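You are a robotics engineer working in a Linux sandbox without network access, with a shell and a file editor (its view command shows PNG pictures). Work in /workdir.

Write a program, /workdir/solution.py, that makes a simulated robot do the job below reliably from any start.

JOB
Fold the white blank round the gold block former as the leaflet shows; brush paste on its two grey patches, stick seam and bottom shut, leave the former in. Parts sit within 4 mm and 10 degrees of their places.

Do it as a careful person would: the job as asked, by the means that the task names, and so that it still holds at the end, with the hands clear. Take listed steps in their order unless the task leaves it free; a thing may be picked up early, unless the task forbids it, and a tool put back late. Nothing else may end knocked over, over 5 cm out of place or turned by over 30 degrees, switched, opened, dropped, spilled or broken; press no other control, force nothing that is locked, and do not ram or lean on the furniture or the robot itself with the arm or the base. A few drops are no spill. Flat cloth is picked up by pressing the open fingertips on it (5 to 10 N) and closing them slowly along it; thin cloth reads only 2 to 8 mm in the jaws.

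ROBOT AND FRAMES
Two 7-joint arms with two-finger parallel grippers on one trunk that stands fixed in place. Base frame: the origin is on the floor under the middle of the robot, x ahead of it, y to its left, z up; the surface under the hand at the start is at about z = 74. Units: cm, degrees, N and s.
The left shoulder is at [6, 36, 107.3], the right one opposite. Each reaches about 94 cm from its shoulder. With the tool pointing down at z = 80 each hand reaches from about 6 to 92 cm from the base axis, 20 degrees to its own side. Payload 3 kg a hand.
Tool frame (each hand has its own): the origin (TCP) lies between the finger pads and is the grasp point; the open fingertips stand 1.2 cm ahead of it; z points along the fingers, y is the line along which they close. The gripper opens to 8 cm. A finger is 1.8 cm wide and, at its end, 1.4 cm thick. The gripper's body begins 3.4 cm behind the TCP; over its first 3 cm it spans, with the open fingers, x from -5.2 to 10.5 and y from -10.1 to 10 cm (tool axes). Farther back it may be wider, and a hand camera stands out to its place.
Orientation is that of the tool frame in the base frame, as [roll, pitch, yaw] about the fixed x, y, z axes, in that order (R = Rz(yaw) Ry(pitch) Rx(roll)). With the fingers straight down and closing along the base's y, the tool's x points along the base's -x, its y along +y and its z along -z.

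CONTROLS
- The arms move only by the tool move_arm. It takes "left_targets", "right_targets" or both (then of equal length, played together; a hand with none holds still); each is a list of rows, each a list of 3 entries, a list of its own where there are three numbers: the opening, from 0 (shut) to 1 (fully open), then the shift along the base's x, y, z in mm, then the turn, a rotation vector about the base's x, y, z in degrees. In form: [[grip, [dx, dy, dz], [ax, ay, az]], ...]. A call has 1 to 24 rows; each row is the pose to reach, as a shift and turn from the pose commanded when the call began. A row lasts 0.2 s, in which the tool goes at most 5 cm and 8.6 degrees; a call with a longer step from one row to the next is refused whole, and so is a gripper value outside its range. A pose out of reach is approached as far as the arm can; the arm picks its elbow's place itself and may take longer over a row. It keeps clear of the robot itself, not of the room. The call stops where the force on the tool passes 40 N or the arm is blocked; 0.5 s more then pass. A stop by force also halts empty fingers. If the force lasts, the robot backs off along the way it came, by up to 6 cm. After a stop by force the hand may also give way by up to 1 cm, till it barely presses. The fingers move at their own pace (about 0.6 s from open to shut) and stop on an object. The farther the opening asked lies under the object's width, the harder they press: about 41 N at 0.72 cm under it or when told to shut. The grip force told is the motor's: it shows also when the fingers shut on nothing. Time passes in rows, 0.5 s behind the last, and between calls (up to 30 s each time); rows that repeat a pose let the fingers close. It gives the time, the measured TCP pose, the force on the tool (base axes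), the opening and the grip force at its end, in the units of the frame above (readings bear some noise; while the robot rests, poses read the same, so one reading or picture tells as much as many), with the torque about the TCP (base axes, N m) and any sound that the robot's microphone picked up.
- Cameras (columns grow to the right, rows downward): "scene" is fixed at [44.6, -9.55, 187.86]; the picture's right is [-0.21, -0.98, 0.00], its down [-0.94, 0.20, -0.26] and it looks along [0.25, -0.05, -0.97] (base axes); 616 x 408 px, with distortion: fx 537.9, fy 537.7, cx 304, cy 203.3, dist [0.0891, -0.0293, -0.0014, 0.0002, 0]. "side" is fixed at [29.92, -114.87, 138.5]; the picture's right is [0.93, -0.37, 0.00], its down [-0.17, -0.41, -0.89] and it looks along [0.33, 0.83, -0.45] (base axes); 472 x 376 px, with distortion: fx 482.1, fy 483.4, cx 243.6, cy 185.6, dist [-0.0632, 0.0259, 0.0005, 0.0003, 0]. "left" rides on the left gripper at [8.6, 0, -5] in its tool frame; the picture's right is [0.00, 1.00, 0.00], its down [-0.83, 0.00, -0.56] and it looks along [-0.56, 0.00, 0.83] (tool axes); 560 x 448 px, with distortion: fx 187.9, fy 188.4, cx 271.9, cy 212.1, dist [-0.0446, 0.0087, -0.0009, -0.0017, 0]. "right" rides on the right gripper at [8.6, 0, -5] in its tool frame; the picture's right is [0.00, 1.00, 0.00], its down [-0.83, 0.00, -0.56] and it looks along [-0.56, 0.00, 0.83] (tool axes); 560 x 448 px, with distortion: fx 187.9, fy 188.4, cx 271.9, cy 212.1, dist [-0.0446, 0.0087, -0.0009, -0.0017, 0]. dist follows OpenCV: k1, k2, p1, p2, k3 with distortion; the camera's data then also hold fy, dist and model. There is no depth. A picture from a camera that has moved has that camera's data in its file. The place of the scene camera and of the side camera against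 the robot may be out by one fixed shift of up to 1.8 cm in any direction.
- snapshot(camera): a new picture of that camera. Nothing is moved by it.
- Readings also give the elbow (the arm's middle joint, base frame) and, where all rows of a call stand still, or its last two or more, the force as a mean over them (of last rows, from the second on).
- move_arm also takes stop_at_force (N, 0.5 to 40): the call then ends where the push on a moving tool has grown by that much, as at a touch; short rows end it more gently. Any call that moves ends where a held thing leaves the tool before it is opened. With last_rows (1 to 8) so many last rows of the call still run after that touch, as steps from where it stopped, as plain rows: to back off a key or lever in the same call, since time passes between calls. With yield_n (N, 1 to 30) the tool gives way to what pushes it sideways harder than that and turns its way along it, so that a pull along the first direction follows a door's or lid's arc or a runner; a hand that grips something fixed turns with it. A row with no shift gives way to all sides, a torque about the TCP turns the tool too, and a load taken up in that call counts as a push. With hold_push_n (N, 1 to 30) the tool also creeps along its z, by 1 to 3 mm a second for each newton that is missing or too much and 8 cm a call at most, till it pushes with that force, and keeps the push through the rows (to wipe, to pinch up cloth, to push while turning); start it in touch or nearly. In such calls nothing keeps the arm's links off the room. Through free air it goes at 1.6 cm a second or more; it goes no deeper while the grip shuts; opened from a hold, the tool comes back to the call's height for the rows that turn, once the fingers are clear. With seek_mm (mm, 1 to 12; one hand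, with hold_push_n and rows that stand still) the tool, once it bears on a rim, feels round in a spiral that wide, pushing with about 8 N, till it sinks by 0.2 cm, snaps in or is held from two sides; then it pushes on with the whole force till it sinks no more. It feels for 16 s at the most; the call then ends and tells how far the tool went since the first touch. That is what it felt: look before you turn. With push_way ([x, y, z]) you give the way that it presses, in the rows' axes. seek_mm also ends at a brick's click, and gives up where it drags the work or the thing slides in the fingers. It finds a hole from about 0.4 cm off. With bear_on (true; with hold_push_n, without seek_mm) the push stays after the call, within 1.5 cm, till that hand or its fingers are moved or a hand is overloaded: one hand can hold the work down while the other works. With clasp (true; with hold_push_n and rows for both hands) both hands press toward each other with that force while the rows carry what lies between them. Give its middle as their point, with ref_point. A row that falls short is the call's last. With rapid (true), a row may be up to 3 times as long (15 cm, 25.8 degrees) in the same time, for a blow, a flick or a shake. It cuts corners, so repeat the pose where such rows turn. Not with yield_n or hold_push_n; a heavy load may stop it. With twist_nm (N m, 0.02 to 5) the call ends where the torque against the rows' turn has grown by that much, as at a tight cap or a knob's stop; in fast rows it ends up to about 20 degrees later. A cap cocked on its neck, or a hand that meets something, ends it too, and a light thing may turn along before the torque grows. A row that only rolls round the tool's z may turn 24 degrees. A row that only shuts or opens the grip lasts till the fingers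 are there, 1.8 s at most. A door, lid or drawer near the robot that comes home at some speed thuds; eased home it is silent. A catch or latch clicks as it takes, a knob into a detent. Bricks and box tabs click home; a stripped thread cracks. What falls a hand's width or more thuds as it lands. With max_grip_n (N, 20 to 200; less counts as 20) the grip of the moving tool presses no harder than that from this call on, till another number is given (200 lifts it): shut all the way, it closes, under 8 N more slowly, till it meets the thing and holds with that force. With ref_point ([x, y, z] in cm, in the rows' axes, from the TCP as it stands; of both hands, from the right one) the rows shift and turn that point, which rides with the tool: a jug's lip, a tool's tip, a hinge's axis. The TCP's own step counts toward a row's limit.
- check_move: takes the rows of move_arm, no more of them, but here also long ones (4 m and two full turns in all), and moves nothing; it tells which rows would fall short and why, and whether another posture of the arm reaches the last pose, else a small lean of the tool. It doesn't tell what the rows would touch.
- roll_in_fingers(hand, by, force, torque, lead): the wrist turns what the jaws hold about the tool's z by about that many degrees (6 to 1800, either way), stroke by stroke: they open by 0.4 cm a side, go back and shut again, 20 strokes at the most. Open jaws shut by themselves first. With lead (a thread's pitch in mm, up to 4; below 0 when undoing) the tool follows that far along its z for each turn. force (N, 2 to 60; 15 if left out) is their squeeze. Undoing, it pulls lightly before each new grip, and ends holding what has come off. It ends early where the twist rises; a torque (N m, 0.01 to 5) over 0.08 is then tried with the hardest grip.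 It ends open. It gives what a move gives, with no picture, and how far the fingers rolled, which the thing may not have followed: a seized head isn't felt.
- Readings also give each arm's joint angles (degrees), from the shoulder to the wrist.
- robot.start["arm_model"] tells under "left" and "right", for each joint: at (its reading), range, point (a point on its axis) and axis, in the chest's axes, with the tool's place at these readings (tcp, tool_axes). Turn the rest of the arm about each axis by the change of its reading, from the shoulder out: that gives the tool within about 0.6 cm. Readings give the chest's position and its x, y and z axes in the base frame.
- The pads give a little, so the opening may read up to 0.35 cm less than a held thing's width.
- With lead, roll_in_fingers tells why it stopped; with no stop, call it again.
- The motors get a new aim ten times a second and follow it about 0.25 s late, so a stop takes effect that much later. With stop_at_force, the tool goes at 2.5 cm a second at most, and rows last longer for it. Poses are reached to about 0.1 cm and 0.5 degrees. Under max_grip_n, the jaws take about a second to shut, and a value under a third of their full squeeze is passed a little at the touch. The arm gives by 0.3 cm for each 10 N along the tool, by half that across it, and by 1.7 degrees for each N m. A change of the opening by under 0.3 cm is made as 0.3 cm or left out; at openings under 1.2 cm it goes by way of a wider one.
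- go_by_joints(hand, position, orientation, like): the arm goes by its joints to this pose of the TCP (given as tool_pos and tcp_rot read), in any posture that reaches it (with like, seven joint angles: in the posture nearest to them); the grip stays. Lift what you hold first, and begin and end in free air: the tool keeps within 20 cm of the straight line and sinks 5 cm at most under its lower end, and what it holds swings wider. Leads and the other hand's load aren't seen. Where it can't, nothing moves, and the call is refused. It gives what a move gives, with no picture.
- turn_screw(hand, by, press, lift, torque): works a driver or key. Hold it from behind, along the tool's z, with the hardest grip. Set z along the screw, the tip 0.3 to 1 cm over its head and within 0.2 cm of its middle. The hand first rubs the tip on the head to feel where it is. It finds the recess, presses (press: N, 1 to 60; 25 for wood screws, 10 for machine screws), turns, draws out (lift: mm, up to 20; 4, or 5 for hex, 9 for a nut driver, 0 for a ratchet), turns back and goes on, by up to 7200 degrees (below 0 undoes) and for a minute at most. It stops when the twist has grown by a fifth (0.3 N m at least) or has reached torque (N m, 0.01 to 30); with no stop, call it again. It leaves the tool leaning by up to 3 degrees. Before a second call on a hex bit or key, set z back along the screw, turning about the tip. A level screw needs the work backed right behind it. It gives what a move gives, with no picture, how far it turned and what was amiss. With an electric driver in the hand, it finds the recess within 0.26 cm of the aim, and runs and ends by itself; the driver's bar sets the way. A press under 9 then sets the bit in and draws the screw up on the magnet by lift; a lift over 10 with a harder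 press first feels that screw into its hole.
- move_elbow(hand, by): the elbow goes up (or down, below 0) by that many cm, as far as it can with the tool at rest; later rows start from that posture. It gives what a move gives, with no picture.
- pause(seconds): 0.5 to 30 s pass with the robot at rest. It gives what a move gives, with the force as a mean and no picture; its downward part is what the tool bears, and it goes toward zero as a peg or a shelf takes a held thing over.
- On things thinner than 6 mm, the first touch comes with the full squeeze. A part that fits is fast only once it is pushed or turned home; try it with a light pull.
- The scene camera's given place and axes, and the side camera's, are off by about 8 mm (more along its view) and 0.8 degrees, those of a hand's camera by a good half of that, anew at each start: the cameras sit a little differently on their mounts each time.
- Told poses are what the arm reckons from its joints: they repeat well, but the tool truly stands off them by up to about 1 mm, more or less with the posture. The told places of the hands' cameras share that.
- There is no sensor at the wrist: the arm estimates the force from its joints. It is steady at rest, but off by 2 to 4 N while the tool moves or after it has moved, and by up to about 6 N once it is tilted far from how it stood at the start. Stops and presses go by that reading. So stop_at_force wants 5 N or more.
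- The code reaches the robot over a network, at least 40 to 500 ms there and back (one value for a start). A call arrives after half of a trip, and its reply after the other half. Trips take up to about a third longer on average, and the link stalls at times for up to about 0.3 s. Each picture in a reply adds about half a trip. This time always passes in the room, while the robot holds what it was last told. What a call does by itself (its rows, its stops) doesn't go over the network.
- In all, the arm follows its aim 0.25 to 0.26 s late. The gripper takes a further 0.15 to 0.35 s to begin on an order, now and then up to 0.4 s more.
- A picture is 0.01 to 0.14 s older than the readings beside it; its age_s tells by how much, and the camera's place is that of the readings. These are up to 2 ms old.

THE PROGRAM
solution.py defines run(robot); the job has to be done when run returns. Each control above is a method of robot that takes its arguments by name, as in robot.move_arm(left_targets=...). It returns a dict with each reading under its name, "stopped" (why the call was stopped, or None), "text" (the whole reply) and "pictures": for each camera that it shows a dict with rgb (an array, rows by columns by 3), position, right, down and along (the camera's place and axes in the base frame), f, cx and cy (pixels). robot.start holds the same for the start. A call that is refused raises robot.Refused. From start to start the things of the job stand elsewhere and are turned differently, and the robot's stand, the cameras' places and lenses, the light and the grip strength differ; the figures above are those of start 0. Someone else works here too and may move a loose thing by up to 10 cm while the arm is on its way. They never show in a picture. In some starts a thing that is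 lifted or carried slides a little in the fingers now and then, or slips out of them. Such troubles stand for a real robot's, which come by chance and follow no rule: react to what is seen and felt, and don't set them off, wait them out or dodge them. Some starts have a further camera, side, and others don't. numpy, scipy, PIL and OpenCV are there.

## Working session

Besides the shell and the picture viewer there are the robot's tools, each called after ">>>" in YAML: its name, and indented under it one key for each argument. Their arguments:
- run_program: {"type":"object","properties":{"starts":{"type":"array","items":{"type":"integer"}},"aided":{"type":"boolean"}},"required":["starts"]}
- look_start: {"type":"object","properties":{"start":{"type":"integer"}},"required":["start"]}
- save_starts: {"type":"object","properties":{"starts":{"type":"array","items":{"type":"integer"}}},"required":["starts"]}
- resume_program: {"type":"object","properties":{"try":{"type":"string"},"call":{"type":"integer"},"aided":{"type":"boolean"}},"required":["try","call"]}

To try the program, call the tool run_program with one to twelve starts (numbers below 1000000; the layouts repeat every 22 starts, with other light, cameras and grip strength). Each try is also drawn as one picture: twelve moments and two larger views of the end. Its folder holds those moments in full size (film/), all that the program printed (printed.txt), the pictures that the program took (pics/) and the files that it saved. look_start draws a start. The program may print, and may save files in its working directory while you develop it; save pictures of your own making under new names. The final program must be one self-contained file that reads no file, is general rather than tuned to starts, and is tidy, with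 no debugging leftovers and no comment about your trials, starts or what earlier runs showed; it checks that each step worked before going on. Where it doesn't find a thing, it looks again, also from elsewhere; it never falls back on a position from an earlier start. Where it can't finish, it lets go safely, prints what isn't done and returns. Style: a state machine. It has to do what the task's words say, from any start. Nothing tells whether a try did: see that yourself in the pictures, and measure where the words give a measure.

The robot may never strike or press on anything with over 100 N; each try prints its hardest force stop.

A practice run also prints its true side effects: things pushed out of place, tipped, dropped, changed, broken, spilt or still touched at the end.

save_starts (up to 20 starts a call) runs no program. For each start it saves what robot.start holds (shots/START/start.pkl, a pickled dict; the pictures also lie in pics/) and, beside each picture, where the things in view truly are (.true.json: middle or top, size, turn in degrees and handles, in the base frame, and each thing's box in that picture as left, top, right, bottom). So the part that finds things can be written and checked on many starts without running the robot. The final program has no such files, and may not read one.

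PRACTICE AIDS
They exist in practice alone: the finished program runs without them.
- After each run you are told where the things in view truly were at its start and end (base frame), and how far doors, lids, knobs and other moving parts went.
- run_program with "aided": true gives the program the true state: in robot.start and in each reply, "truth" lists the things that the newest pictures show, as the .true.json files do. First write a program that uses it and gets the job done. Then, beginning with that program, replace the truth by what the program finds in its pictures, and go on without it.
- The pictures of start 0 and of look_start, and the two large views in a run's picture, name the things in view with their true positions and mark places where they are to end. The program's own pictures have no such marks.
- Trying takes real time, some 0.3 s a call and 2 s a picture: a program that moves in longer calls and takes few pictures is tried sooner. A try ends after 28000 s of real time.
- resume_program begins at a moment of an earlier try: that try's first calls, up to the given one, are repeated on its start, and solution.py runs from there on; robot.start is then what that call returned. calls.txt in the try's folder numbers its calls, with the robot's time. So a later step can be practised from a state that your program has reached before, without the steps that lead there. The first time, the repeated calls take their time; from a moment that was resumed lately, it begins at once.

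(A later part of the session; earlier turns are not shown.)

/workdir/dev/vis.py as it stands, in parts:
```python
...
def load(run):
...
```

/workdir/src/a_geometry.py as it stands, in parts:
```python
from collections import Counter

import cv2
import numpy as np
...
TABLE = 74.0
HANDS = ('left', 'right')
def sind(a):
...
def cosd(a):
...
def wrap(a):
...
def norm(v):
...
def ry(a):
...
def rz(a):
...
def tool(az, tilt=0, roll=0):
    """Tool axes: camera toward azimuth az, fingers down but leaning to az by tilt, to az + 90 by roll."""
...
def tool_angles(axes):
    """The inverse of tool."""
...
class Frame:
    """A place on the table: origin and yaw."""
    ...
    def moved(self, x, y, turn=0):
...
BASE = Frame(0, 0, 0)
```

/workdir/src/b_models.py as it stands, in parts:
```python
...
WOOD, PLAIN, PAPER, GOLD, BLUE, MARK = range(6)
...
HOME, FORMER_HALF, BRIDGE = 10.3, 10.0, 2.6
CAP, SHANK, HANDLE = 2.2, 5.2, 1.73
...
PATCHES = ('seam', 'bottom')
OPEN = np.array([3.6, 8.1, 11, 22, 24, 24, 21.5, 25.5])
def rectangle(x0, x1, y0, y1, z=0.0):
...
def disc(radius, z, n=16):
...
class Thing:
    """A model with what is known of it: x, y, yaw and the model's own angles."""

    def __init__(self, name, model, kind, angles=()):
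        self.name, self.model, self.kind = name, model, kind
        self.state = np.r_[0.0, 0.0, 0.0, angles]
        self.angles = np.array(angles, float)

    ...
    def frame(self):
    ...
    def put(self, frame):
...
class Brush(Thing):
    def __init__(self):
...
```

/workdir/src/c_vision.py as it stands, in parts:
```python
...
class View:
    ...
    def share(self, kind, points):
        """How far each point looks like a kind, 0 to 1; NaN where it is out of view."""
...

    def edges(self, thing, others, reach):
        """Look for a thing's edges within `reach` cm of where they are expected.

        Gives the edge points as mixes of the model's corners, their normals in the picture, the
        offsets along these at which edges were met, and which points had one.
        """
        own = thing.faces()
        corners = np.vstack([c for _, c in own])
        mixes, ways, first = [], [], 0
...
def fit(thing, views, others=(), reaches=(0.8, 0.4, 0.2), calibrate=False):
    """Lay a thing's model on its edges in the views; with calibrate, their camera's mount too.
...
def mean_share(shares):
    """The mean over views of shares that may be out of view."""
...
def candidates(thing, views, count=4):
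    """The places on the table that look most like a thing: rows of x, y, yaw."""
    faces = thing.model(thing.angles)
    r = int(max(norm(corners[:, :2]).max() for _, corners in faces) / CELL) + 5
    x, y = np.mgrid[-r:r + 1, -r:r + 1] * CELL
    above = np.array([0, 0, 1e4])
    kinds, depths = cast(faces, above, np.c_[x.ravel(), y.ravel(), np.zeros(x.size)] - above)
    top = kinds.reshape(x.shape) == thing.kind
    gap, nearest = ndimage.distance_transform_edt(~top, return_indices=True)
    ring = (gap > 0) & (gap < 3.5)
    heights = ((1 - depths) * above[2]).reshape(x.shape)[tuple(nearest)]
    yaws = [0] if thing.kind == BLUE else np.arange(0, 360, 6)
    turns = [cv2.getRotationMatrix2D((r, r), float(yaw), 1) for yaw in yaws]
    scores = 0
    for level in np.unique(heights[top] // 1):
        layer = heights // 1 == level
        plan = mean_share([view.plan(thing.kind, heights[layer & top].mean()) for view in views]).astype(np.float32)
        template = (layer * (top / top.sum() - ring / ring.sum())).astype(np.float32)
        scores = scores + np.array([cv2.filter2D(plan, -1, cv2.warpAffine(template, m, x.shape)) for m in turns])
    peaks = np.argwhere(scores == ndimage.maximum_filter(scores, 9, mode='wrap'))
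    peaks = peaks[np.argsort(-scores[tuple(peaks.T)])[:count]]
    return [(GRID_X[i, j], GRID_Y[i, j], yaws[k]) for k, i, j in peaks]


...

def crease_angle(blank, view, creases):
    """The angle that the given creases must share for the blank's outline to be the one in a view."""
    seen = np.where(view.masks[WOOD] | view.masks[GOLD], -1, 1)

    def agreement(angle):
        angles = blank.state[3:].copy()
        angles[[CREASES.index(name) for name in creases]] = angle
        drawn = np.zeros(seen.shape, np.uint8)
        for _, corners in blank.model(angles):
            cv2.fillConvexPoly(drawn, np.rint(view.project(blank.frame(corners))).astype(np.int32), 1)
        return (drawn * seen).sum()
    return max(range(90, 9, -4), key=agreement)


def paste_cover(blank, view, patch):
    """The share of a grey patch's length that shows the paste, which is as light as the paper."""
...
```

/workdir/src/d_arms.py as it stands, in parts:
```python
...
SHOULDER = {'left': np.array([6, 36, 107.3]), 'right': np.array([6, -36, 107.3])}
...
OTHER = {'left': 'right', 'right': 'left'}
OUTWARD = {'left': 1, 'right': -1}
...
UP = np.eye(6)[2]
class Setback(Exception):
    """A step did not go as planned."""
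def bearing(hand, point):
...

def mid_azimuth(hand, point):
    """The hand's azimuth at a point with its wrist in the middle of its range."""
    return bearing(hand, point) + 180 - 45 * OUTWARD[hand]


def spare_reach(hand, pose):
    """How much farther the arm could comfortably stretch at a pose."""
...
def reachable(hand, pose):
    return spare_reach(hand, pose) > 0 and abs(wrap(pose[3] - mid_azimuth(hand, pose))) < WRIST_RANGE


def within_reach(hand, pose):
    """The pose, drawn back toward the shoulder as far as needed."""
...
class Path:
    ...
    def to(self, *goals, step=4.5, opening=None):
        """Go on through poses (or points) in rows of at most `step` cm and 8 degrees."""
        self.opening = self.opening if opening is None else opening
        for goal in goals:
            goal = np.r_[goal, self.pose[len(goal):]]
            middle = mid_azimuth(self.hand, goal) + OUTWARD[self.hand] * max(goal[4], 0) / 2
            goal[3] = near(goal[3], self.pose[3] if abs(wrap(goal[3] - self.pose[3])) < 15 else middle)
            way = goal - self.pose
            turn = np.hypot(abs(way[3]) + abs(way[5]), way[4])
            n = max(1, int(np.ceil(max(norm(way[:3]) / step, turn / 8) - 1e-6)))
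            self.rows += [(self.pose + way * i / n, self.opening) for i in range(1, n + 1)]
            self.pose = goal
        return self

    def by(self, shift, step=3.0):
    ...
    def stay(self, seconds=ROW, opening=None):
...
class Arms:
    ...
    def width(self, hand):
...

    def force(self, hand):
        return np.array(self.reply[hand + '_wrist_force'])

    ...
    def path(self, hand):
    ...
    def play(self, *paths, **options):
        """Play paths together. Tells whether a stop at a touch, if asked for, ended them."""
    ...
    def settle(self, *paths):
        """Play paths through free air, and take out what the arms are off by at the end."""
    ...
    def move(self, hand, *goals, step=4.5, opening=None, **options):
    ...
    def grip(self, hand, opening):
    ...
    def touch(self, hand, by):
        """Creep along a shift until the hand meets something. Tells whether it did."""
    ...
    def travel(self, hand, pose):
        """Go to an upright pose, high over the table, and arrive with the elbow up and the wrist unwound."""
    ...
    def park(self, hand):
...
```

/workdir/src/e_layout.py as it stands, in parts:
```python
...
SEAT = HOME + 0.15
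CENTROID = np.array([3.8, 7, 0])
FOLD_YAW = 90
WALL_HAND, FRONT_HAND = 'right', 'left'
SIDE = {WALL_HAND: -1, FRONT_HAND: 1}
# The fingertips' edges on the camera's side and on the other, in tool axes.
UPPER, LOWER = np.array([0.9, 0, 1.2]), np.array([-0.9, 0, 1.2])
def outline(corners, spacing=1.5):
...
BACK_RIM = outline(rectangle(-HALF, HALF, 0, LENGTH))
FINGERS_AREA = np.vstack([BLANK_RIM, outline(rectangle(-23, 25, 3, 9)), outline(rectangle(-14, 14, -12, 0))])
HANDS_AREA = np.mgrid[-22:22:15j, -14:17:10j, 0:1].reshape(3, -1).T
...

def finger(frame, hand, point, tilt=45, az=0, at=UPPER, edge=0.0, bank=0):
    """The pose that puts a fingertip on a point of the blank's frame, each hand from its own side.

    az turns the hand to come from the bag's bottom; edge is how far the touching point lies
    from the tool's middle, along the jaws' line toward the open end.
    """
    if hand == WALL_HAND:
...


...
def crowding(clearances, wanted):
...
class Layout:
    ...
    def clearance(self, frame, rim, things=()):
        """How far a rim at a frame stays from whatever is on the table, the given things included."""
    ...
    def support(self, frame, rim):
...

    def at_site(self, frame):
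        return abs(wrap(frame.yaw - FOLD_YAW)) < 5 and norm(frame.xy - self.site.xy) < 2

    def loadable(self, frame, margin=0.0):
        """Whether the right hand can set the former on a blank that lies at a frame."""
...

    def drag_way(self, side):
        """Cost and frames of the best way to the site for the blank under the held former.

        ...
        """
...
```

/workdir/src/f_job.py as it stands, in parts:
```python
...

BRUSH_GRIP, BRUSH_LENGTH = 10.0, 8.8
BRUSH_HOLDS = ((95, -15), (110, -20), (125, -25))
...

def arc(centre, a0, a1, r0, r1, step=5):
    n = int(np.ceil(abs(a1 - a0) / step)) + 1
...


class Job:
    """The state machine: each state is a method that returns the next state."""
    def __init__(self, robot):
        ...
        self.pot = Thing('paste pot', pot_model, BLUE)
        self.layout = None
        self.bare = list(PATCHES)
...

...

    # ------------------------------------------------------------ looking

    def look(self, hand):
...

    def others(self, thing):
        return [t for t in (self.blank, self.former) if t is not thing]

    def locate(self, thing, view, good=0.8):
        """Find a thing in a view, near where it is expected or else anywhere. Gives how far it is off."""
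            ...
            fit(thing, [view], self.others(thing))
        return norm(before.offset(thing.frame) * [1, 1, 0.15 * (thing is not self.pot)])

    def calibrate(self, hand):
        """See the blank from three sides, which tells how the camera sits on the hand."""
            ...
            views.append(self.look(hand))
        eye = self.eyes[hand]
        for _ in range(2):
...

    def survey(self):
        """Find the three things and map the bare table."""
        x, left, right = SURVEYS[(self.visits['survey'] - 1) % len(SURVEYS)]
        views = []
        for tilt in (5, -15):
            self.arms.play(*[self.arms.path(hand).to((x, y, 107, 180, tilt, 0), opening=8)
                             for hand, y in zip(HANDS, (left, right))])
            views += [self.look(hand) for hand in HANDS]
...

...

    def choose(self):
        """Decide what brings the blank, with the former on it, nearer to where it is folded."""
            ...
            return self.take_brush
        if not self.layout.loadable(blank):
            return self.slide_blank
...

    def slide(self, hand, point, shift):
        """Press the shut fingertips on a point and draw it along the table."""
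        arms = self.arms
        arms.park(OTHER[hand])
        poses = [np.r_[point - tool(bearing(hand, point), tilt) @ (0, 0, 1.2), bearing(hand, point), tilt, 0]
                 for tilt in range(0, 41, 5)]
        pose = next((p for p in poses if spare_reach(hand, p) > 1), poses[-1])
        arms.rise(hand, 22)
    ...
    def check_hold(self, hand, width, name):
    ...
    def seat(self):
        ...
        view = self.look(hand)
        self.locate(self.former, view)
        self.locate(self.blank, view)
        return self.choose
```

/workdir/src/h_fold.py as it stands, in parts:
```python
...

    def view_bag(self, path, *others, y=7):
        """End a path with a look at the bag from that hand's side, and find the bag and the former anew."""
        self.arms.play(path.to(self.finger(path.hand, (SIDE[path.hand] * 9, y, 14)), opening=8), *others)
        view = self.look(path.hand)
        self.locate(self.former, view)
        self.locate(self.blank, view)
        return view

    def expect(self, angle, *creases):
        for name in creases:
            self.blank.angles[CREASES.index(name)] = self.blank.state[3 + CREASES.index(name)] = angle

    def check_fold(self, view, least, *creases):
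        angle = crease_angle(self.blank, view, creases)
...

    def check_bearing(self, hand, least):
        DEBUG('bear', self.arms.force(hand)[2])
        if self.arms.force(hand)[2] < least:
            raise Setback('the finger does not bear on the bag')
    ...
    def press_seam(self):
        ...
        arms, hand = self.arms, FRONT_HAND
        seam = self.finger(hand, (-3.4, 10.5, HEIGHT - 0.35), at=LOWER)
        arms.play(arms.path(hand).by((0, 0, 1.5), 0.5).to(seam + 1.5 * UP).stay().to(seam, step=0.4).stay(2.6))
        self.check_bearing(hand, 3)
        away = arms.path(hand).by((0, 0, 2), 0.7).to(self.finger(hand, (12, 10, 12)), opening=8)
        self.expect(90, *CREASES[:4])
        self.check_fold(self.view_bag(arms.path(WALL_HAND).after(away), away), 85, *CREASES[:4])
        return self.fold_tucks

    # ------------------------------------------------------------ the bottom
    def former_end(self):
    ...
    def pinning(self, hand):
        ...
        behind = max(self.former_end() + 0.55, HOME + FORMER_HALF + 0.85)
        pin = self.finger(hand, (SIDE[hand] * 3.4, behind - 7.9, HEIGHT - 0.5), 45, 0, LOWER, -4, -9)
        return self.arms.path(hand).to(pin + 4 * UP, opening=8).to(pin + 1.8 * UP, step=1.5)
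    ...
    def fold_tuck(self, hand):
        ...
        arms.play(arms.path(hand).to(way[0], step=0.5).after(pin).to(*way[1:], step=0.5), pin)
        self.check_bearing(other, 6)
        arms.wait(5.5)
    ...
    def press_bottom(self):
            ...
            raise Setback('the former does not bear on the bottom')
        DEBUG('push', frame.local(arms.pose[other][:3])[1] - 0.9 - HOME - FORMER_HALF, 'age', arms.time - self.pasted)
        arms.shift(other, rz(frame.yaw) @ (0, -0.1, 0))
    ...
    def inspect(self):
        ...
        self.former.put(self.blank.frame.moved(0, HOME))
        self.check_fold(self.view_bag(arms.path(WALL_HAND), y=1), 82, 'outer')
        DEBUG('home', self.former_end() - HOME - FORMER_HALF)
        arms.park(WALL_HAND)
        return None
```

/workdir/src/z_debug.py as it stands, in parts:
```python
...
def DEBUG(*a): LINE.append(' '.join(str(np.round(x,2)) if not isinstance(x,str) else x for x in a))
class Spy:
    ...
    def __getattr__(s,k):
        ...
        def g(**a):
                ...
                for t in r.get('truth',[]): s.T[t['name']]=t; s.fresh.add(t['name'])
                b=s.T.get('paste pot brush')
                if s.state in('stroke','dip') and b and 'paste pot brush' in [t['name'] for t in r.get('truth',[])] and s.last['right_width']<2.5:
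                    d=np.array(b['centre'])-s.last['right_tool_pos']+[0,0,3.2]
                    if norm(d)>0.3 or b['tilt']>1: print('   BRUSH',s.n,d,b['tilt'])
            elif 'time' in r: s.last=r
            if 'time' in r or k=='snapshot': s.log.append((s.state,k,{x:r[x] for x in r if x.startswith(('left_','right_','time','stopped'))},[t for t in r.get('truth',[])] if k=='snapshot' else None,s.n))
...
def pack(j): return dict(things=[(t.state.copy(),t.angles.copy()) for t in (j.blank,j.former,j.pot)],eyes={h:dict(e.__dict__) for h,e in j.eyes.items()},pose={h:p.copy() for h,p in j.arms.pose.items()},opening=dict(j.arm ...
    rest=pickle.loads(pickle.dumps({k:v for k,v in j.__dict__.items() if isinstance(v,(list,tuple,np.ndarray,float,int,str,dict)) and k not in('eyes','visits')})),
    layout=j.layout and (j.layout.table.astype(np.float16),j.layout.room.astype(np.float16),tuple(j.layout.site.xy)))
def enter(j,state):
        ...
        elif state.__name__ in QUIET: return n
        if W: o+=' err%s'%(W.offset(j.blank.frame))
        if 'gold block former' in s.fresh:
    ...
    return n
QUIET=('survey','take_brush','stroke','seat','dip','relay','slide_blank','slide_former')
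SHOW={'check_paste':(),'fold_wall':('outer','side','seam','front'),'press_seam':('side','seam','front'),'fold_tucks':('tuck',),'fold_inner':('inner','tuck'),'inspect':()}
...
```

```bash
cd /workdir; cat > src/g_paste.py <<'E'

    # ------------------------------------------------------------ paste

    def stale(self):
        """The patches that have no paste, or none that would stay wet until they are shut."""
        return [patch for patch in PATCHES if self.arms.time - self.pasted[patch] > FRESH[patch]]

    def over_pot(self, lift=0.0, back=0.0):
        """The pose that holds the brush in the pot, or higher, and some way back toward the wrist."""
        az, tilt = self.hold
        offset = -np.sign(tilt) * back * np.array([cosd(az), sind(az)])
        return BASE.pose((*(self.pot.frame.xy + offset), DIPPED + lift), az, tilt, self.tip)

    def approach_pot(self):
        """Bring the empty hand near the pot, leaning away from the table's side, and look."""
        arms = self.arms
        for self.hold in UPRIGHT_HOLDS:
            self.tip = tool(*self.hold).T @ (0, 0, -SHANK - BRUSH_GRIP)
            if spare_reach(BRUSH_HAND, self.over_pot()) > 2:
                break
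        arms.park(OTHER[BRUSH_HAND])
        arms.rise(BRUSH_HAND, 24)
        arms.travel(BRUSH_HAND, ABOVE_TABLE)
        arms.move(BRUSH_HAND, self.over_pot(12, 14), opening=4)
        return self.look(BRUSH_HAND)

    def locate_open_pot(self, view):
        self.open_pot.put(self.pot.frame)
        self.locate(self.open_pot, view, good=0.7)
        self.pot.put(self.open_pot.frame)

    def brush_in_pot(self, view):
        return np.nan_to_num(view.share(BLUE, self.pot.frame(disc(1.6, 6.6)))).mean() > 0.35

    def take_brush(self):
        arms, hand = self.arms, BRUSH_HAND
        self.locate(self.pot, self.approach_pot())
        arms.move(hand, self.over_pot(8), step=2.5)
        self.locate(self.pot, self.look(hand))
        arms.settle(arms.path(hand).to(self.over_pot(5), self.over_pot(), step=2))
        arms.grip(hand, 0)
        self.check_hold(hand, HANDLE, 'brush')
        self.brush_out = True
        return self.stroke

    def watch_brush(self, view):
        """Note where the held brush has its tip, should it have slid in the fingers."""
        pose, brush = self.arms.pose[BRUSH_HAND], self.brush
        axes = tool(*pose[3:])
        brush.place(pose[:3] + axes @ self.tip + (0, 0, SHANK), pose[3], -90)
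        (share,), (number,) = fit(brush, [view], (), (1.2, 0.6, 0.3, 0.2))
        tip = axes.T @ (brush.cap + SHANK * brush.axis - pose[:3])
        if share > 0.75 and number > 30 and norm(tip - self.tip) > 0.4:
            self.tip = tip

    def stroke(self):
        """Draw the brush from the pot and along a patch."""
        arms, hand, patch = self.arms, BRUSH_HAND, self.stale()[0]
        start, end, step = STROKES[patch]

        def brush(point, lift=0.0):
            return self.blank.frame.pose(np.add(point, (0, 0, lift)), 100, self.hold[1], self.tip)
        arms.play(arms.path(hand).to(self.over_pot(7), step=1.5).to(self.over_pot(7, 12), step=3).to(brush(start, 6.5)))
        self.watch_brush(self.look(hand))
        arms.settle(arms.path(hand).to(brush(start, 1), step=2))
        arms.play(arms.path(hand).to(brush(start), step=0.35).stay(0.4).to(brush(end), step=step).stay(0.4).rise(17))
        self.check_hold(hand, HANDLE, 'brush')
        self.pasted[patch] = arms.time
        return self.dip

    def dip(self):
        """Put the held brush into the pot, and leave it there unless another stroke is due."""
        arms, hand, upright = self.arms, BRUSH_HAND, self.hold[1] < 0
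        arms.play(arms.path(hand).to(self.over_pot(7, 12)).to(self.over_pot(7, 0 if upright else 12), step=2.5))
        view = self.look(hand)
        self.watch_brush(view)
        self.locate_open_pot(view)
        if norm((arms.pose[hand] - self.over_pot(7))[:3]) > 0.3:
            arms.settle(arms.path(hand).to(self.over_pot(7), step=2))
        if arms.move(hand, self.over_pot(0.05), step=0.5, stop_at_force=10) and (arms.pose[hand] - self.over_pot())[2] > 1:
            raise Setback('the brush does not go into the pot')
        if upright and self.stale():
            return self.stroke
        arms.play(arms.path(hand).stay(1, opening=4).to(self.over_pot(10), step=2.5).to(self.over_pot(12, 12)))
        self.brush_out = not self.brush_in_pot(self.look(hand))
        return self.find_brush if self.brush_out else self.check_paste

    def check_paste(self):
        """See that both patches are pasted and that the former is still in its place."""
        arms = self.arms
        arms.travel(WALL_HAND, self.blank.frame.pose((-18, 4, 24), 0))
        hover = arms.path(FRONT_HAND).to(self.finger(FRONT_HAND, (20, 5.5, 18)), opening=0)
        view = self.view_bag(arms.path(WALL_HAND), hover)
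        DEBUG('paste', [paste_cover(self.blank, view, p) for p in PATCHES])
        for patch in PATCHES:
            if paste_cover(self.blank, view, patch) < 0.5:
                self.pasted[patch] = -np.inf
        if not self.seated(2.5):
            return self.survey
        if self.stale():
            return self.take_brush
        self.steps_done = 2
        return self.fold_wall

    # ------------------------------------------------------------ a fallen brush

    def find_brush(self):
        """See whether the brush stands in the pot, or else where it has come to lie."""
        view = self.approach_pot()
        self.locate_open_pot(view)
        self.brush_out = not self.brush_in_pot(view)
        if not self.brush_out:
            return self.check_paste
        self.arms.move(BRUSH_HAND, self.over_pot(14, 18))
        pot, bag = self.pot.frame.xy, self.blank.frame(CENTROID)[:2]
        for x, y in (self.brush_near, pot, bag, bag + (15, -10), bag + (0, 15)):
            views = self.circle(BRUSH_HAND, (x, max(y, pot[1] + 10)), 22)
            if search_brush(self.brush, views, self.others(self.brush)) > 0.55:
                self.brush_near = self.brush.cap[:2]
                DEBUG('brush', self.brush.cap, self.brush.state[2], self.brush.state[4] * 10)
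                flat = self.brush.state[3] < CAP + 0.5 and abs(self.brush.state[4] - 1.26) < 1
                handy = flat and self.visits['lift_brush'] <= self.visits['move_brush'] and self.layout.lift_cost(self.brush.frame) < 3
                return self.lift_brush if handy else self.move_brush
        raise Setback('the brush is not to be seen')

    def move_brush(self):
        """Pinch the brush by the rim of its cap, and lay it where there is room to take its handle."""
        arms, brush = self.arms, self.brush
        rise = 10 * brush.state[4]
        axes = rz(brush.state[2]) @ ry(np.clip(rise, -13, 13) - rise)
        point = brush.cap + 1.75 * np.cross(brush.axis, axes[:, 1]) + 0.7 * axes[:, 2]
        ways = [(hand, side, np.r_[point, tool_angles(axes @ tool(90 * side))]) for hand in HANDS[::-1] for side in (1, -1)]
        ways = [(hand, side, pose, self.layout.brush_spot(brush.frame, hand, side)) for hand, side, pose in ways
                if reachable(hand, pose)]
        if not ways:
            raise Setback('the brush lies out of reach')
        hand, side, pose, (_, spot) = min(ways, key=lambda way: way[3][0] + 30 * (way[0] != BRUSH_HAND))
        arms.park(OTHER[hand])
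        arms.play(arms.path(hand).rise(20).to(pose + 16 * UP, opening=2.5))
        arms.settle(arms.path(hand).to(pose + 6 * UP, step=2.5))
        if arms.move(hand, pose, step=0.5, stop_at_force=8) and (arms.pose[hand] - pose)[2] > 0.6:
            raise Setback('the fingers cannot get down to the brush')
        arms.grip(hand, 0)
        arms.play(arms.path(hand).rise(13, 1.5).to(pinching(spot, side, 8), step=3).to(pinching(spot, side, 1), step=1.5))
        arms.touch(hand, (0, 0, -1.1))
        self.brush_near = spot.xy
        arms.play(arms.path(hand).stay(1.2, opening=2.5).by((0, 0, 2), 0.7).rise(22))
        return self.find_brush

    def lift_brush(self):
        """Take the lying brush by its handle, so that the hand has to lie nearly level to stand it up."""
        arms, hand, brush = self.arms, BRUSH_HAND, self.brush
        pose = lifting(brush.frame)
        arms.move(hand, pose + 18 * UP, opening=4)
        arms.settle(arms.path(hand).to(pose + 4 * UP, step=2.5))
        if arms.move(hand, pose, step=0.5, stop_at_force=8) and (arms.pose[hand] - pose)[2] > 0.4:
            raise Setback('the fingers cannot get down to the brush')
        arms.grip(hand, 0)
        self.check_hold(hand, HANDLE, 'brush')
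        axes = tool(*pose[3:])
        axis = axes.T @ brush.axis
        self.tip = axes.T @ (brush.cap + SHANK * brush.axis - arms.pose[hand][:3]) * [1, 0, 1]
        for az in LEVEL_AZIMUTHS:
            self.hold = az, min(76, np.degrees(np.arctan2(-axis[0], axis[2])))
            if spare_reach(hand, self.over_pot()) > 5:
                break
        arms.play(arms.path(hand).rise(20, 1.5).to(np.r_[ABOVE_TABLE[:2], TABLE + 20, self.hold[0], 0, 0]))
        return self.dip
E
python3 - <<'E'
import re
def sub(f,a,b,n=1):
    s=open(f).read(); assert a in s,(f,a); open(f,'w').write(s.replace(a,b) if n==0 else s.replace(a,b,n))
# vision
sub('src/c_vision.py','''    def edges(self, thing''','''    def caps(self):
        """The ray to each blue patch, as long as it would be if the patch were the brush's cap."""
        matrix = np.array([[self.focal[0], 0, self.centre[0]], [0, self.focal[1], self.centre[1]], [0, 0, 1]])
        mask = self.masks[BLUE][:int(self.last_row)].astype(np.uint8)
        found = []
        for contour in cv2.findContours(mask, cv2.RETR_EXTERNAL, cv2.CHAIN_APPROX_SIMPLE)[0]:
            if cv2.arcLength(contour, True) > 30:
                flat = cv2.undistortPoints(contour.astype(float), matrix, np.array(self.dist, float))[:, 0]
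                rays = np.c_[flat, np.ones(len(flat))] @ self.axes
                rays /= norm(rays)[:, None]
                a, b = rays[list(np.unravel_index(np.argmin(rays @ rays.T), (len(rays),) * 2))]
                found.append((a + b) * CAP / norm(a - b))
        return found

    def edges(self, thing''')
sub('src/c_vision.py','''def crease_angle''','''def search_brush(brush, views, others):
    """Find the brush, however it lies, by its cap and then its handle. Gives the share of its edges that were met."""
    yaws, rises = np.mgrid[0:360:10, -47:60:10].reshape(2, -1)
    axes = np.c_[cosd(yaws) * cosd(rises), sind(yaws) * cosd(rises), sind(rises)]
    best, best_state, tried = 0, brush.state, []
    for (a, ray_a), (b, ray_b) in combinations([(view.origin, ray) for view in views for ray in view.caps()], 2):
        lengths = np.linalg.lstsq(np.c_[ray_a, -ray_b], b - a, rcond=None)[0]
        ends = np.array([a + lengths[0] * ray_a, b + lengths[1] * ray_b])
        cap = ends.mean(0)
        if (abs(lengths - 1).max() > 0.3 or norm(ends[0] - ends[1]) > 1.2 or not 1.2 < cap[2] - TABLE < 9
                or any(norm(cap - other) < 1 for other in tried)):
            continue
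        tried.append(cap)
        handles = cap - axes[:, None] * np.linspace(1.5, 5.5, 5)[:, None]
        gold = mean_share([view.share(GOLD, handles) for view in views]).mean(1)
        gold[handles[:, -1, 2] < TABLE + 0.2] = -1
        for i in np.argsort(-gold + 0.002 * abs(rises - 13))[[0, 3, 10]]:
            brush.place(cap, yaws[i], rises[i])
            shares, numbers = fit(brush, views, others, (1.2, 0.8, 0.5, 0.3, 0.2))
            score = shares @ numbers / (numbers.sum() + 10)
            if score > best:
                best, best_state = score, brush.state
    brush.state = best_state
    return best


def crease_angle''')
sub('src/c_vision.py',"yaws = [0] if thing.kind == BLUE else","yaws = [0] if thing.round else")
sub('src/a_geometry.py',"from collections import Counter\n","from collections import Counter\nfrom itertools import combinations\n")
sub('src/b_models.py',"""    def __init__(self, name, model, kind, angles=()):
        self.name, self.model, self.kind = name, model, kind
""","""    def __init__(self, name, model, kind, angles=()):
        self.name, self.model, self.kind = name, model, kind
        self.round = model in (pot_model, open_pot_model)
""")
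# arms
sub('src/d_arms.py','''def mid_azimuth(hand, point):
    """The hand's azimuth at a point with its wrist in the middle of its range."""
    return bearing(hand, point) + 180 - 45 * OUTWARD[hand]''','''def mid_azimuth(hand, point, tilt=0):
    """The hand's azimuth at a point with its wrist in the middle of its range."""
    return bearing(hand, point) + 180 - (45 - max(tilt, 0) / 2) * OUTWARD[hand]''')
sub('src/d_arms.py',"abs(wrap(pose[3] - mid_azimuth(hand, pose))) <","abs(wrap(pose[3] - mid_azimuth(hand, pose, pose[4]))) <")
sub('src/d_arms.py',"mid_azimuth(self.hand, goal) + OUTWARD[self.hand] * max(goal[4], 0) / 2","mid_azimuth(self.hand, goal, goal[4])")
sub('src/d_arms.py',"    def force(self, hand):","    def holds(self, hand):\n        return self.opening[hand] == 0 and self.width(hand) > 0.15\n\n    def force(self, hand):")
# layout
sub('src/e_layout.py',"def finger(frame","""def pinching(frame, side, lift=0.0):
    \"\"\"The pose that holds a brush, lying at a frame, by the top of its cap.\"\"\"
    return frame.pose((0, 0, CAP + 2.45 + lift), 90 * side)


def lifting(frame):
    \"\"\"The pose that takes a brush, lying at a frame, by its handle.\"\"\"
    return frame.pose((-3.4, 0, 1.6), 180, -18)


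def finger(frame""")
sub('src/e_layout.py',"FINGERS_AREA =","BRUSH_RIM = outline(rectangle(-7, 6, -3, 3))\nLIFTING_AREA = np.mgrid[-17:4:8j, -11:11:9j, 0:1].reshape(3, -1).T\nFINGERS_AREA =")
sub('src/e_layout.py',"SIDE = {","BRUSH_HAND = 'right'\nSIDE = {")
sub('src/e_layout.py',"    def drag_way(self, side):",'''    def lift_cost(self, frame):
        """How awkward it is to take a brush that lies at a frame by its handle."""
        pose = lifting(frame)
        from_shoulder = norm((pose - 20 * tool(*pose[3:])[:, 2] @ np.eye(3, 6))[:2] - SHOULDER[BRUSH_HAND][:2])
        if not reachable(BRUSH_HAND, pose) or from_shoulder < 30:
            return 500
        return 4 * crowding(self.clearance(frame, LIFTING_AREA, [self.blank, self.former, self.pot]), 1)

    def brush_spot(self, frame, hand, side):
        """Cost and frame of the best place to lay down a brush that now lies at a frame."""
        def cost(spot):
            if not reachable(hand, pinching(spot, side)):
                return 1000
            return (norm(spot.xy - frame.xy) + 5 * max(self.lift_cost(spot.moved(0, 0, turn)) for turn in (-12, 12))
                    + 20 * crowding(self.support(spot, BRUSH_RIM), 4))
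        spots = [Frame(x, y, yaw) for x in range(44, 77, 4) for y in range(-36, 9, 4) for yaw in (0, 45, 90, 135, 180, 315)]
        return min(((cost(spot), spot) for spot in spots), key=lambda pair: pair[0])

    def drag_way(self, side):''')
# job
s=open('src/f_job.py').read()
a=s.index("BRUSH_GRIP, BRUSH_LENGTH"); b=s.index("def arc(")
s=s[:a]+'''BRUSH_GRIP, DIPPED = 3.6, 1.2
ABOVE_TABLE = np.array([58, -20, TABLE + 28, 130, 0, 0])
UPRIGHT_HOLDS = ((95, -15), (110, -20), (125, -25))
LEVEL_AZIMUTHS = (290, 305, 320)
STROKES = {'seam': ((19, 2.6, 1.9), (19, 14.6, 1.9), 0.6), 'bottom': ((-1.2, -2.7, 1.1), (1.2, -2.7, 1.1), 0.3)}
# The paste sticks for a few minutes only: so old, in seconds, may it be when the folding begins.
FRESH = {'seam': 150, 'bottom': 60}
TUCK_R = 1.7
SURVEYS = ((48, 14, -22), (54, 8, -28), (42, 24, -14))
STEPS = ('setting the former on the blank', 'pasting the patches', 'sticking the seam', 'sticking the bottom')
# What the creases look like between the folding states, and the state that goes on from there.
STAGES = (('check_paste', OPEN),
          ('fold_front', (3.6, 8.1, 52, 52, 24, 24, 21.5, 25.5)),
          ('fold_front', (52, 52, 56, 56, 24, 24, 21.5, 25.5)),
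          ('fold_tucks', (90, 90, 90, 90, 40, 40, 21.5, 25.5)),
          ('fold_inner', (90, 90, 90, 90, 60, 60, 50, 45)),
          ('inspect', (90,) * 8))
# For each group of states: the state that follows a setback, and how often each may be entered.
GROUPS = ((('survey', 'choose', 'slide_blank', 'slide_former', 'relay', 'seat', 'take_brush', 'check_paste'), 'survey', 12),
          (('stroke', 'dip', 'find_brush', 'move_brush', 'lift_brush'), 'find_brush', 12),
          (('fold_wall', 'fold_front', 'press_seam', 'fold_tucks', 'fold_inner', 'fold_outer', 'press_bottom'), 'review', 3),
          (('review', 'inspect'), 'review', 6),
          (('retreat',), 'finish', 20))
FALLBACK = {name: fallback for names, fallback, _ in GROUPS for name in names}
LIMIT = {name: limit for names, _, limit in GROUPS for name in names}


'''+s[b:]
a=s.index("        self.layout = None"); b=s.index("    # ------------------------------------------------------------ looking")
s=s[:a]+'''        self.open_pot = Thing('open pot', open_pot_model, PAPER)
        self.brush = Brush()
        self.layout = None
        self.pasted = dict.fromkeys(PATCHES, -np.inf)
        self.hold = self.tip = self.brush_near = None
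        self.brush_out = False
        self.steps_done = 0
        self.failed = None
        self.visits = Counter()

    def run(self, state=None):
        state = state or self.survey
        while state != self.finish:
            self.visits[state.__name__] += 1
            state = self.enter(state) if self.visits[state.__name__] <= LIMIT[state.__name__] else self.finish
        self.finish()

    def enter(self, state):
        try:
            return state()
        except (Setback, self.robot.Refused) as setback:
            print(f'{state.__name__}: {setback}')
            self.failed = state.__name__
            return self.retreat

    # ------------------------------------------------------------ after a setback, and at the end

    def let_go(self, hand):
        """Set down what a hand holds, and draw the hand out the way its fingers point."""
        arms = self.arms
        if arms.holds(hand):
            arms.move(hand, (*arms.pose[hand][:2], TABLE + 1.5), step=0.5, stop_at_force=7)
            arms.grip(hand, arms.width(hand) + 1.2)
        if arms.pose[hand][2] < TABLE + 14:
            arms.play(arms.path(hand).by(-4 * tool(*arms.pose[hand][3:])[:, 2], 1).rise(14))

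    def retreat(self):
        """Get the hands clear after a setback. A brush that is still held by its handle goes back to the pot."""
        arms, fallback = self.arms, FALLBACK[self.failed]
        if fallback == 'find_brush':
            if self.failed != 'find_brush':
                self.brush_near = min((arms.pose[hand] for hand in HANDS), key=lambda pose: pose[2])[:2]
            if self.failed in ('stroke', 'dip') and arms.holds(BRUSH_HAND) and self.visits['retreat'] % 4:
                arms.rise(BRUSH_HAND, 18)
                return self.dip
        for hand in HANDS:
            self.let_go(hand)
        return getattr(self, fallback)

    def finish(self):
        for action in (self.let_go, self.arms.park):
            for hand in HANDS:
                try:
                    action(hand)
                except (Setback, self.robot.Refused) as setback:
                    print(f'The {hand} hand did not get clear: {setback}')
        undone = STEPS[self.steps_done:] + ('putting the brush back',) * self.brush_out
        print('Not done: ' + ', '.join(undone) if undone else 'The bag is folded and stuck, with the former in it.')

'''+s[b:]
s=s.replace("        return [t for t in (self.blank, self.former) if t is not thing]","        return [t for t in (self.blank, self.former) if t is not thing]")
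s=s.replace("0.15 * (thing is not self.pot)","0.15 * (not thing.round)")
a=s.index("    def calibrate(self"); b=s.index("        eye = self.eyes[hand]")
s=s[:a]+'''    def circle(self, hand, xy, height):
        """Three views of a place, with the camera on different sides of it."""
        hover, views = within_reach(hand, (*xy, TABLE + height, 0, 0, 0)), []
        self.arms.park(OTHER[hand])
        for turn in (0, -85, 85):
            self.arms.move(hand, np.r_[hover[:3], 180 + bearing(hand, hover) / 2 + turn, 0, 0], opening=8)
            views.append(self.look(hand))
        return views

    def calibrate(self, hand):
        """See the blank from three sides, which tells how the camera sits on the hand."""
        thing = self.blank
        views = self.circle(hand, thing.frame(CENTROID)[:2], 27)
'''+s[b:]
s=s.replace('''        x, left, right = SURVEYS[(self.visits['survey'] - 1) % len(SURVEYS)]
        views = []
''','''        x, left, right = SURVEYS[(self.visits['survey'] - 1) % len(SURVEYS)]
        views = []
        for hand in HANDS:
            self.arms.rise(hand, 24)
''')
a=s.index("    def choose(self):"); b=s.index("        if not self.layout.loadable(blank)")
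s=s[:a]+'''    def seated(self, slack):
        """Whether the blank lies where it is to be folded, with the former in its place on it."""
        offset = self.blank.frame.moved(0, SEAT).offset(self.former.frame)
        return self.layout.at_site(self.blank.frame, slack) and (abs(offset) < slack * np.array([0.14, 0.25, 0.8])).all()

    def choose(self):
        """Decide what brings the blank, with the former on it, nearer to where it is folded."""
        blank, former = self.blank.frame, self.former.frame
        if self.seated(min(1 + 0.3 * max(0, self.visits['seat'] - 2), 2)):
            self.steps_done = 1
            return self.take_brush if self.stale() else self.check_paste
'''+s[b:]
open('src/f_job.py','w').write(s)
sub('src/e_layout.py',"""    def at_site(self, frame):
        return abs(wrap(frame.yaw - FOLD_YAW)) < 5 and norm(frame.xy - self.site.xy) < 2""","""    def at_site(self, frame, slack=1.0):
        return abs(wrap(frame.yaw - FOLD_YAW)) < 5 * slack and norm(frame.xy - self.site.xy) < 2 * slack""")
# fold
f='src/h_fold.py'
sub(f,"""        self.locate(self.former, view)
        self.locate(self.blank, view)
        return view
""","""        self.locate_bag(view)
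        return view

    def locate_bag(self, view):
        inside = self.blank.frame.offset(self.former.frame)
        self.locate(self.blank, view)
        self.former.put(self.blank.frame.moved(*inside))
        self.locate(self.former, view)
""")
sub(f,"""    def view_bag(self, path, *others, y=7):
        \"\"\"End a path with a look at the bag from that hand's side, and find the bag and the former anew.\"\"\"
        self.arms.play(path.to(self.finger(path.hand, (SIDE[path.hand] * 9, y, 14)), opening=8), *others)
        view = self.look(path.hand)
        self.locate_bag(view)
        return view

    def locate_bag(self, view):
        inside = self.blank.frame.offset(self.former.frame)
        self.locate(self.blank, view)
        self.former.put(self.blank.frame.moved(*inside))
        self.locate(self.former, view)
""","""    def look_at_bag(self, path, *others, y=7):
        \"\"\"End a path of the wall hand, played together with any other, with a look at the bag.\"\"\"
        self.arms.play(path.to(self.finger(WALL_HAND, (-9, y, 14)), opening=8), *others)
        return self.look(WALL_HAND)

    def view_bag(self, path, *others, y=7):
        \"\"\"The same, finding the bag and the former anew.\"\"\"
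        view = self.look_at_bag(path, *others, y=y)
        self.locate_bag(view)
        return view

    def locate_bag(self, view):
        inside = self.blank.frame.offset(self.former.frame)
        self.locate(self.blank, view)
        self.former.put(self.blank.frame.moved(*inside))
        self.locate(self.former, view)

    def line_up(self):
        \"\"\"Give the paths on which both hands begin their work at the bag.\"\"\"
        arms = self.arms
        arms.rise(WALL_HAND, 20)
        arms.travel(WALL_HAND, self.blank.frame.pose((-18, 4, 24), 0))
        return arms.path(WALL_HAND), arms.path(FRONT_HAND).rise(18).to(self.finger(FRONT_HAND, (20, 5.5, 18)))

    def review(self):
        \"\"\"After a setback, see how far the folding has come.\"\"\"
        self.arms.park(FRONT_HAND)
        view, blank = self.look_at_bag(*self.line_up(), y=(7, 3, 11)[self.visits['review'] % 3]), self.blank
        place = blank.state[:3].copy()

        def likeness(stage):
            blank.angles = np.array(stage[1], float)
            blank.state = np.r_[place, blank.angles]
            return fit(blank, [view], [self.former], (1.5, 0.8, 0.4, 0.2))[0][0]
        stage = max(STAGES, key=likeness)
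        DEBUG('stages', [likeness(s) for s in STAGES])
        likeness(stage)
        self.locate_bag(view)
        again = stage[0] == self.failed == 'fold_inner'
        return self.fold_tucks if again else getattr(self, stage[0])
""")
sub('src/g_paste.py',"""        arms = self.arms
        arms.travel(WALL_HAND, self.blank.frame.pose((-18, 4, 24), 0))
        hover = arms.path(FRONT_HAND).to(self.finger(FRONT_HAND, (20, 5.5, 18)), opening=0)
        view = self.view_bag(arms.path(WALL_HAND), hover)
""","""        view = self.view_bag(*self.line_up())
""")
sub(f,"HEIGHT - 0.35), at=LOWER)","HEIGHT - 0.4), at=LOWER)")
sub(f,"        self.check_bearing(hand, 3)\n","")
sub(f,"""    def check_bearing(self, hand, least):
        DEBUG('bear', self.arms.force(hand)[2])
        if self.arms.force(hand)[2] < least:""","""    def check_bearing(self, hand):
        DEBUG('bear', self.arms.force(hand)[2])
        if self.arms.force(hand)[2] < 4:""")
sub(f,"check_bearing(other, 6)","check_bearing(other)",0)
sub(f,"HEIGHT - 0.5), 45, 0, LOWER","HEIGHT - 0.6), 45, 0, LOWER")
sub(f,"        return self.fold_tucks\n","        self.steps_done = 3\n        return self.fold_tucks\n")
sub(f,"arms.time - self.pasted)","arms.time - self.pasted['bottom'])")
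sub(f,"""        arms.park(WALL_HAND)
        return None
""","""        if abs(self.former_end() - HOME - FORMER_HALF) > 0.35:
            raise Setback('the former is not home')
        self.steps_done = 4
        return self.finish
""")
sub(f,"y=1), 82","y=2), 82")
sub('src/z_debug.py',"if isinstance(v,(list,tuple,np.ndarray,float,int,str,dict))","if isinstance(v,(list,tuple,np.ndarray,float,int,str,dict,bool))")
sub('src/z_debug.py',"""                b=s.T.get('paste pot brush')
                if s.state in('stroke','dip') and b and 'paste pot brush' in [t['name'] for t in r.get('truth',[])] and s.last['right_width']<2.5:
                    d=np.array(b['centre'])-s.last['right_tool_pos']+[0,0,3.2]
                    if norm(d)>0.3 or b['tilt']>1: print('   BRUSH',s.n,d,b['tilt'])
""","")
sub('src/z_debug.py',"        if W: o+=' err%s'","        if state.__name__=='find_brush' and 'paste pot brush' in s.fresh: b=T['paste pot brush']; print(o,'true',b['centre'],b['tilt']); return n\n        if W: o+=' err%s'")
sub('src/z_debug.py',"QUIET=('survey',","QUIET=('lift_brush','move_brush','survey',")
E
python3 - <<'E'
import pickle
log=pickle.load(open('/workdir/runs/045_start14/log.pkl','rb'))[0]
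print(sorted({r['left_width'] for st,k,r,T,n in log if 'time' in r and st=='fold_front'}))
E
cat > src/x_test.py <<'E'

_dip=Job.dip
def dip(self):
    a=self.arms
    if self.visits['dip']==1:
        a.move('right',self.over_pot(7,20)); a.play(a.path('right').to(self.over_pot(7,12),opening=3)); a.grip('right',0)
        raise Setback('injected drop')
    return _dip(self)
Job.dip=dip
E
sh build.sh
```

```text
[0.0]
```

>>> run_program:
  starts: [16,17]
  aided: true

```text
start 16: the program ran to its end; ended at 665 s after 381 calls; force stops 0; side effects: none; picture: runs/046_start16/film.png
truly, at the start (base frame, cm): white bag blank middle [65.1, -13.5, 74.0], turned 87.0 degrees; gold block former middle [55.8, 17.5, 76.6], turned -86.0 degrees; paste pot brush middle [57.6, -31.4, 80.8], turned -61.0 degrees; paste pot middle [57.6, -31.4, 77.1], turned -61.0 degrees; white bag blank seam flap middle [64.1, -25.0, 75.9], turned to 22.0 degrees (shut 90.0, open 0.0); white bag blank left side middle [64.6, -21.2, 74.6], turned to 11.0 degrees (shut 90.0, open 0.0); white bag blank left tuck middle [74.0, -21.5, 75.2], turned to 24.0 degrees (shut 90.0, open 0.0); white bag blank right side middle [65.3, -5.7, 74.2], turned to 3.6 degrees (shut 90.0, open 0.0); white bag blank outer bottom flap middle [74.9, -13.9, 74.9], turned to 25.5 degrees (shut 90.0, open 0.0); blue banded bundle middle [69.5, 36.2, 75.1], turned -90.0 degrees; white bag blank front middle [65.8, 2.0, 75.4], turned to 8.1 degrees (shut 90.0, open 0.0); white bag blank right tuck middle [74.7, -6.2, 74.8], turned to 24.0 degrees (shut 90.0, open 0.0); wing nut middle [79.6, 33.9, 76.0], turned 0.0 degrees; white bag blank inner bottom flap middle [75.5, 1.4, 76.0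], turned to 21.5 degrees (shut 90.0, open 0.0); press board middle [55.8, 44.2, 74.8], turned -90.0 degrees; red banded bundle middle [69.5, 44.2, 75.1], turned -90.0 degrees
truly, at the end (base frame, cm): white bag blank middle [47.7, 1.9, 74.0], turned 90.0 degrees; gold block former middle [45.6, 2.0, 76.7], turned 90.0 degrees; paste pot brush middle [57.8, -31.8, 81.1], turned -133.0 degrees; press board middle [55.8, 44.2, 74.8], turned -90.0 degrees; paste pot middle [57.6, -31.4, 77.1], turned -61.0 degrees; white bag blank front middle [47.6, 17.4, 75.1], turned to 7.8 degrees (shut 90.0, open 0.0)
truly, parts that move: white bag blank seam flap turns from 90 (shut) to 0 (open) degrees: 22 at the start, 22 to 22 on the way, 22 at the end; white bag blank left side turns from 90 (shut) to 0 (open) degrees: 11 at the start, 11 to 11 on the way, 11 at the end; white bag blank left tuck turns from 90 (shut) to 0 (open) degrees: 24 at the start, 24 to 24 on the way, 24 at the end; white bag blank right side turns from 90 (shut) to 0 (open) degrees: 3.6 at the start, 2 to 3.6 on the way, 2 at the end; white bag blank outer bottom flap turns from 90 (shut) to 0 (open) degrees: 25.5 at the start, 25.5 to 25.5 on the way, 25.5 at the end; white bag blank front turns from 90 (shut) to 0 (open) degrees: 8.1 at the start, 7.8 to 8.1 on the way, 7.8 at the end; white bag blank right tuck turns from 90 (shut) to 0 (open) degrees: 24 at the start, 24 to 24 on the way, 24 at the end; white bag blank inner bottom flap turns from 90 (shut) to 0 (open) degrees: 21.5 at the start, 21.5 to 21.5 on the way, 21.5 at the end
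   TEXT 55 ['heard: thud']
dip: injected drop
find_brush: the brush is not to be seen
find_brush t=168 true [74.1, -21.9, 76.1] 103
find_brush: the brush is not to be seen
find_brush t=236 true [74.1, -21.9, 76.1] 103
find_brush t=256 {brush [ 74.36 -21.45  76.21] 230.56 -13.51} true [74.1, -21.9, 76.1] 103
find_brush t=303 {brush [ 72.38 -20.39  76.14] 135.34 12.09} true [72.6, -20.7, 76.1] 103
find_brush t=347 {brush [ 43.35 -22.11  76.21] 366.69 13.49} true [42.9, -22.2, 76.1] 103
find_brush t=392 {brush [ 43.52 -24.05  76.16] 0.03 13.39} true [43.0, -24.1, 76.1] 103
find_brush: the brush is not to be seen
find_brush t=493 true [57.8, -31.8, 81.1] 12
find_brush: the open pot is not to be seen
find_brush t=499 true [57.8, -31.8, 81.1] 12
find_brush t=504 true [57.8, -31.8, 81.1] 12
check_paste t=510 {paste [1. 0.]} err[ 0.12 -0.19  0.51] FinW[ 0.1  10.23  0.  ] 
take_brush: the paste pot is not to be seen
survey: the blank is not to be seen
survey: the blank is not to be seen
survey: the views of the blank do not agree
survey: the views of the blank do not agree
survey: the blank is not to be seen
survey: the views of the blank do not agree
survey: the blank is not to be seen
survey: the blank is not to be seen
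survey: the views of the blank do not agree
survey: the blank is not to be seen
survey: the blank is not to be seen
Not done: pasting the patches, sticking the seam, sticking the bottom

start 17: the program ran to its end; ended at 595 s after 292 calls; force stops 0; side effects: none; picture: runs/046_start17/film.png
truly, at the start (base frame, cm): white bag blank middle [70.1, -24.3, 74.0], turned -58.0 degrees; gold block former middle [73.2, 11.8, 76.6], turned 18.0 degrees; paste pot brush middle [64.0, -42.3, 80.8], turned -106.0 degrees; white bag blank left tuck middle [58.2, -22.8, 75.2], turned to 24.0 degrees (shut 90.0, open 0.0); white bag blank outer bottom flap middle [61.8, -29.5, 74.9], turned to 25.5 degrees (shut 90.0, open 0.0); paste pot middle [64.0, -42.3, 77.1], turned -106.0 degrees; white bag blank right tuck middle [66.4, -35.7, 74.8], turned to 24.0 degrees (shut 90.0, open 0.0); press board middle [65.8, 39.2, 74.8], turned -90.0 degrees; white bag blank seam flap middle [64.3, -14.2, 75.9], turned to 22.0 degrees (shut 90.0, open 0.0); blue banded bundle middle [79.5, 31.2, 75.1], turned -90.0 degrees; white bag blank inner bottom flap middle [70.2, -42.4, 76.0], turned to 21.5 degrees (shut 90.0, open 0.0); white bag blank left side middle [66.1, -17.7, 74.6], turned to 11.0 degrees (shut 90.0, open 0.0); white bag blank right side middle [74.4, -30.8, 74.2], turned to 3.6 degrees (shut 90.0, open 0.0)
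truly, at the end (base frame, cm): white bag blank middle [48.0, -0.8, 74.0], turned 90.0 degrees; gold block former middle [45.6, -0.9, 76.7], turned 90.0 degrees; paste pot brush middle [64.2, -43.1, 81.1], turned -78.0 degrees; paste pot middle [64.1, -42.9, 77.1], turned -108.0 degrees; white bag blank seam flap middle [47.5, -12.4, 75.8], turned to 22.0 degrees (shut 90.0, open 0.0)
truly, parts that move: white bag blank left tuck turns from 90 (shut) to 0 (open) degrees: 24 at the start, 24 to 24 on the way, 24 at the end; white bag blank outer bottom flap turns from 90 (shut) to 0 (open) degrees: 25.5 at the start, 25.5 to 25.5 on the way, 25.5 at the end; white bag blank right tuck turns from 90 (shut) to 0 (open) degrees: 24 at the start, 24 to 24 on the way, 24 at the end; white bag blank seam flap turns from 90 (shut) to 0 (open) degrees: 22 at the start, 22 to 22 on the way, 22 at the end; white bag blank inner bottom flap turns from 90 (shut) to 0 (open) degrees: 21.5 at the start, 21.5 to 21.5 on the way, 21.5 at the end; white bag blank left side turns from 90 (shut) to 0 (open) degrees: 11 at the start, 11 to 11 on the way, 11 at the end; white bag blank right side turns from 90 (shut) to 0 (open) degrees: 3.6 at the start, 2.1 to 3.6 on the way, 2.1 at the end; white bag blank front turns from 90 (shut) to 0 (open) degrees: 8.1 at the start, 7.9 to 8.1 on the way, 7.9 at the end
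dip: injected drop
find_brush t=201 {brush [ 63.54 -32.98  76.1 ] 98.53 14.06} true [63.6, -33.5, 76.1] 103
   TEXT 106 ['stopped in row 5 (right hand): the held thing left the tool; the commanded pose is now the measured one']
move_brush: the move ended early: stopped in row 5 (right hand): the held thing left the tool; the commanded pose is now the measured one
find_brush t=243 {brush [ 62.93 -34.02  76.14] 125.49 13.25} true [63.1, -34.5, 76.1] 103
   TEXT 123 ['heard: thud']
find_brush t=289 {brush [ 64.48 -24.02  76.02] 179.79 13.81} true [64.9, -24.1, 76.1] 103
check_paste t=328 {paste [1. 0.]} err[ 0.05 -0.03 -0.06] FinW[-0.1  10.53  0.  ] 
take_brush: the paste pot is not to be seen
survey: the views of the blank do not agree
survey: the blank is not to be seen
survey: the views of the blank do not agree
survey: the views of the blank do not agree
survey: the blank is not to be seen
survey: the views of the blank do not agree
survey: the views of the blank do not agree
survey: the blank is not to be seen
survey: the views of the blank do not agree
survey: the views of the blank do not agree
survey: the views of the blank do not agree
Not done: pasting the patches, sticking the seam, sticking the bottom
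```

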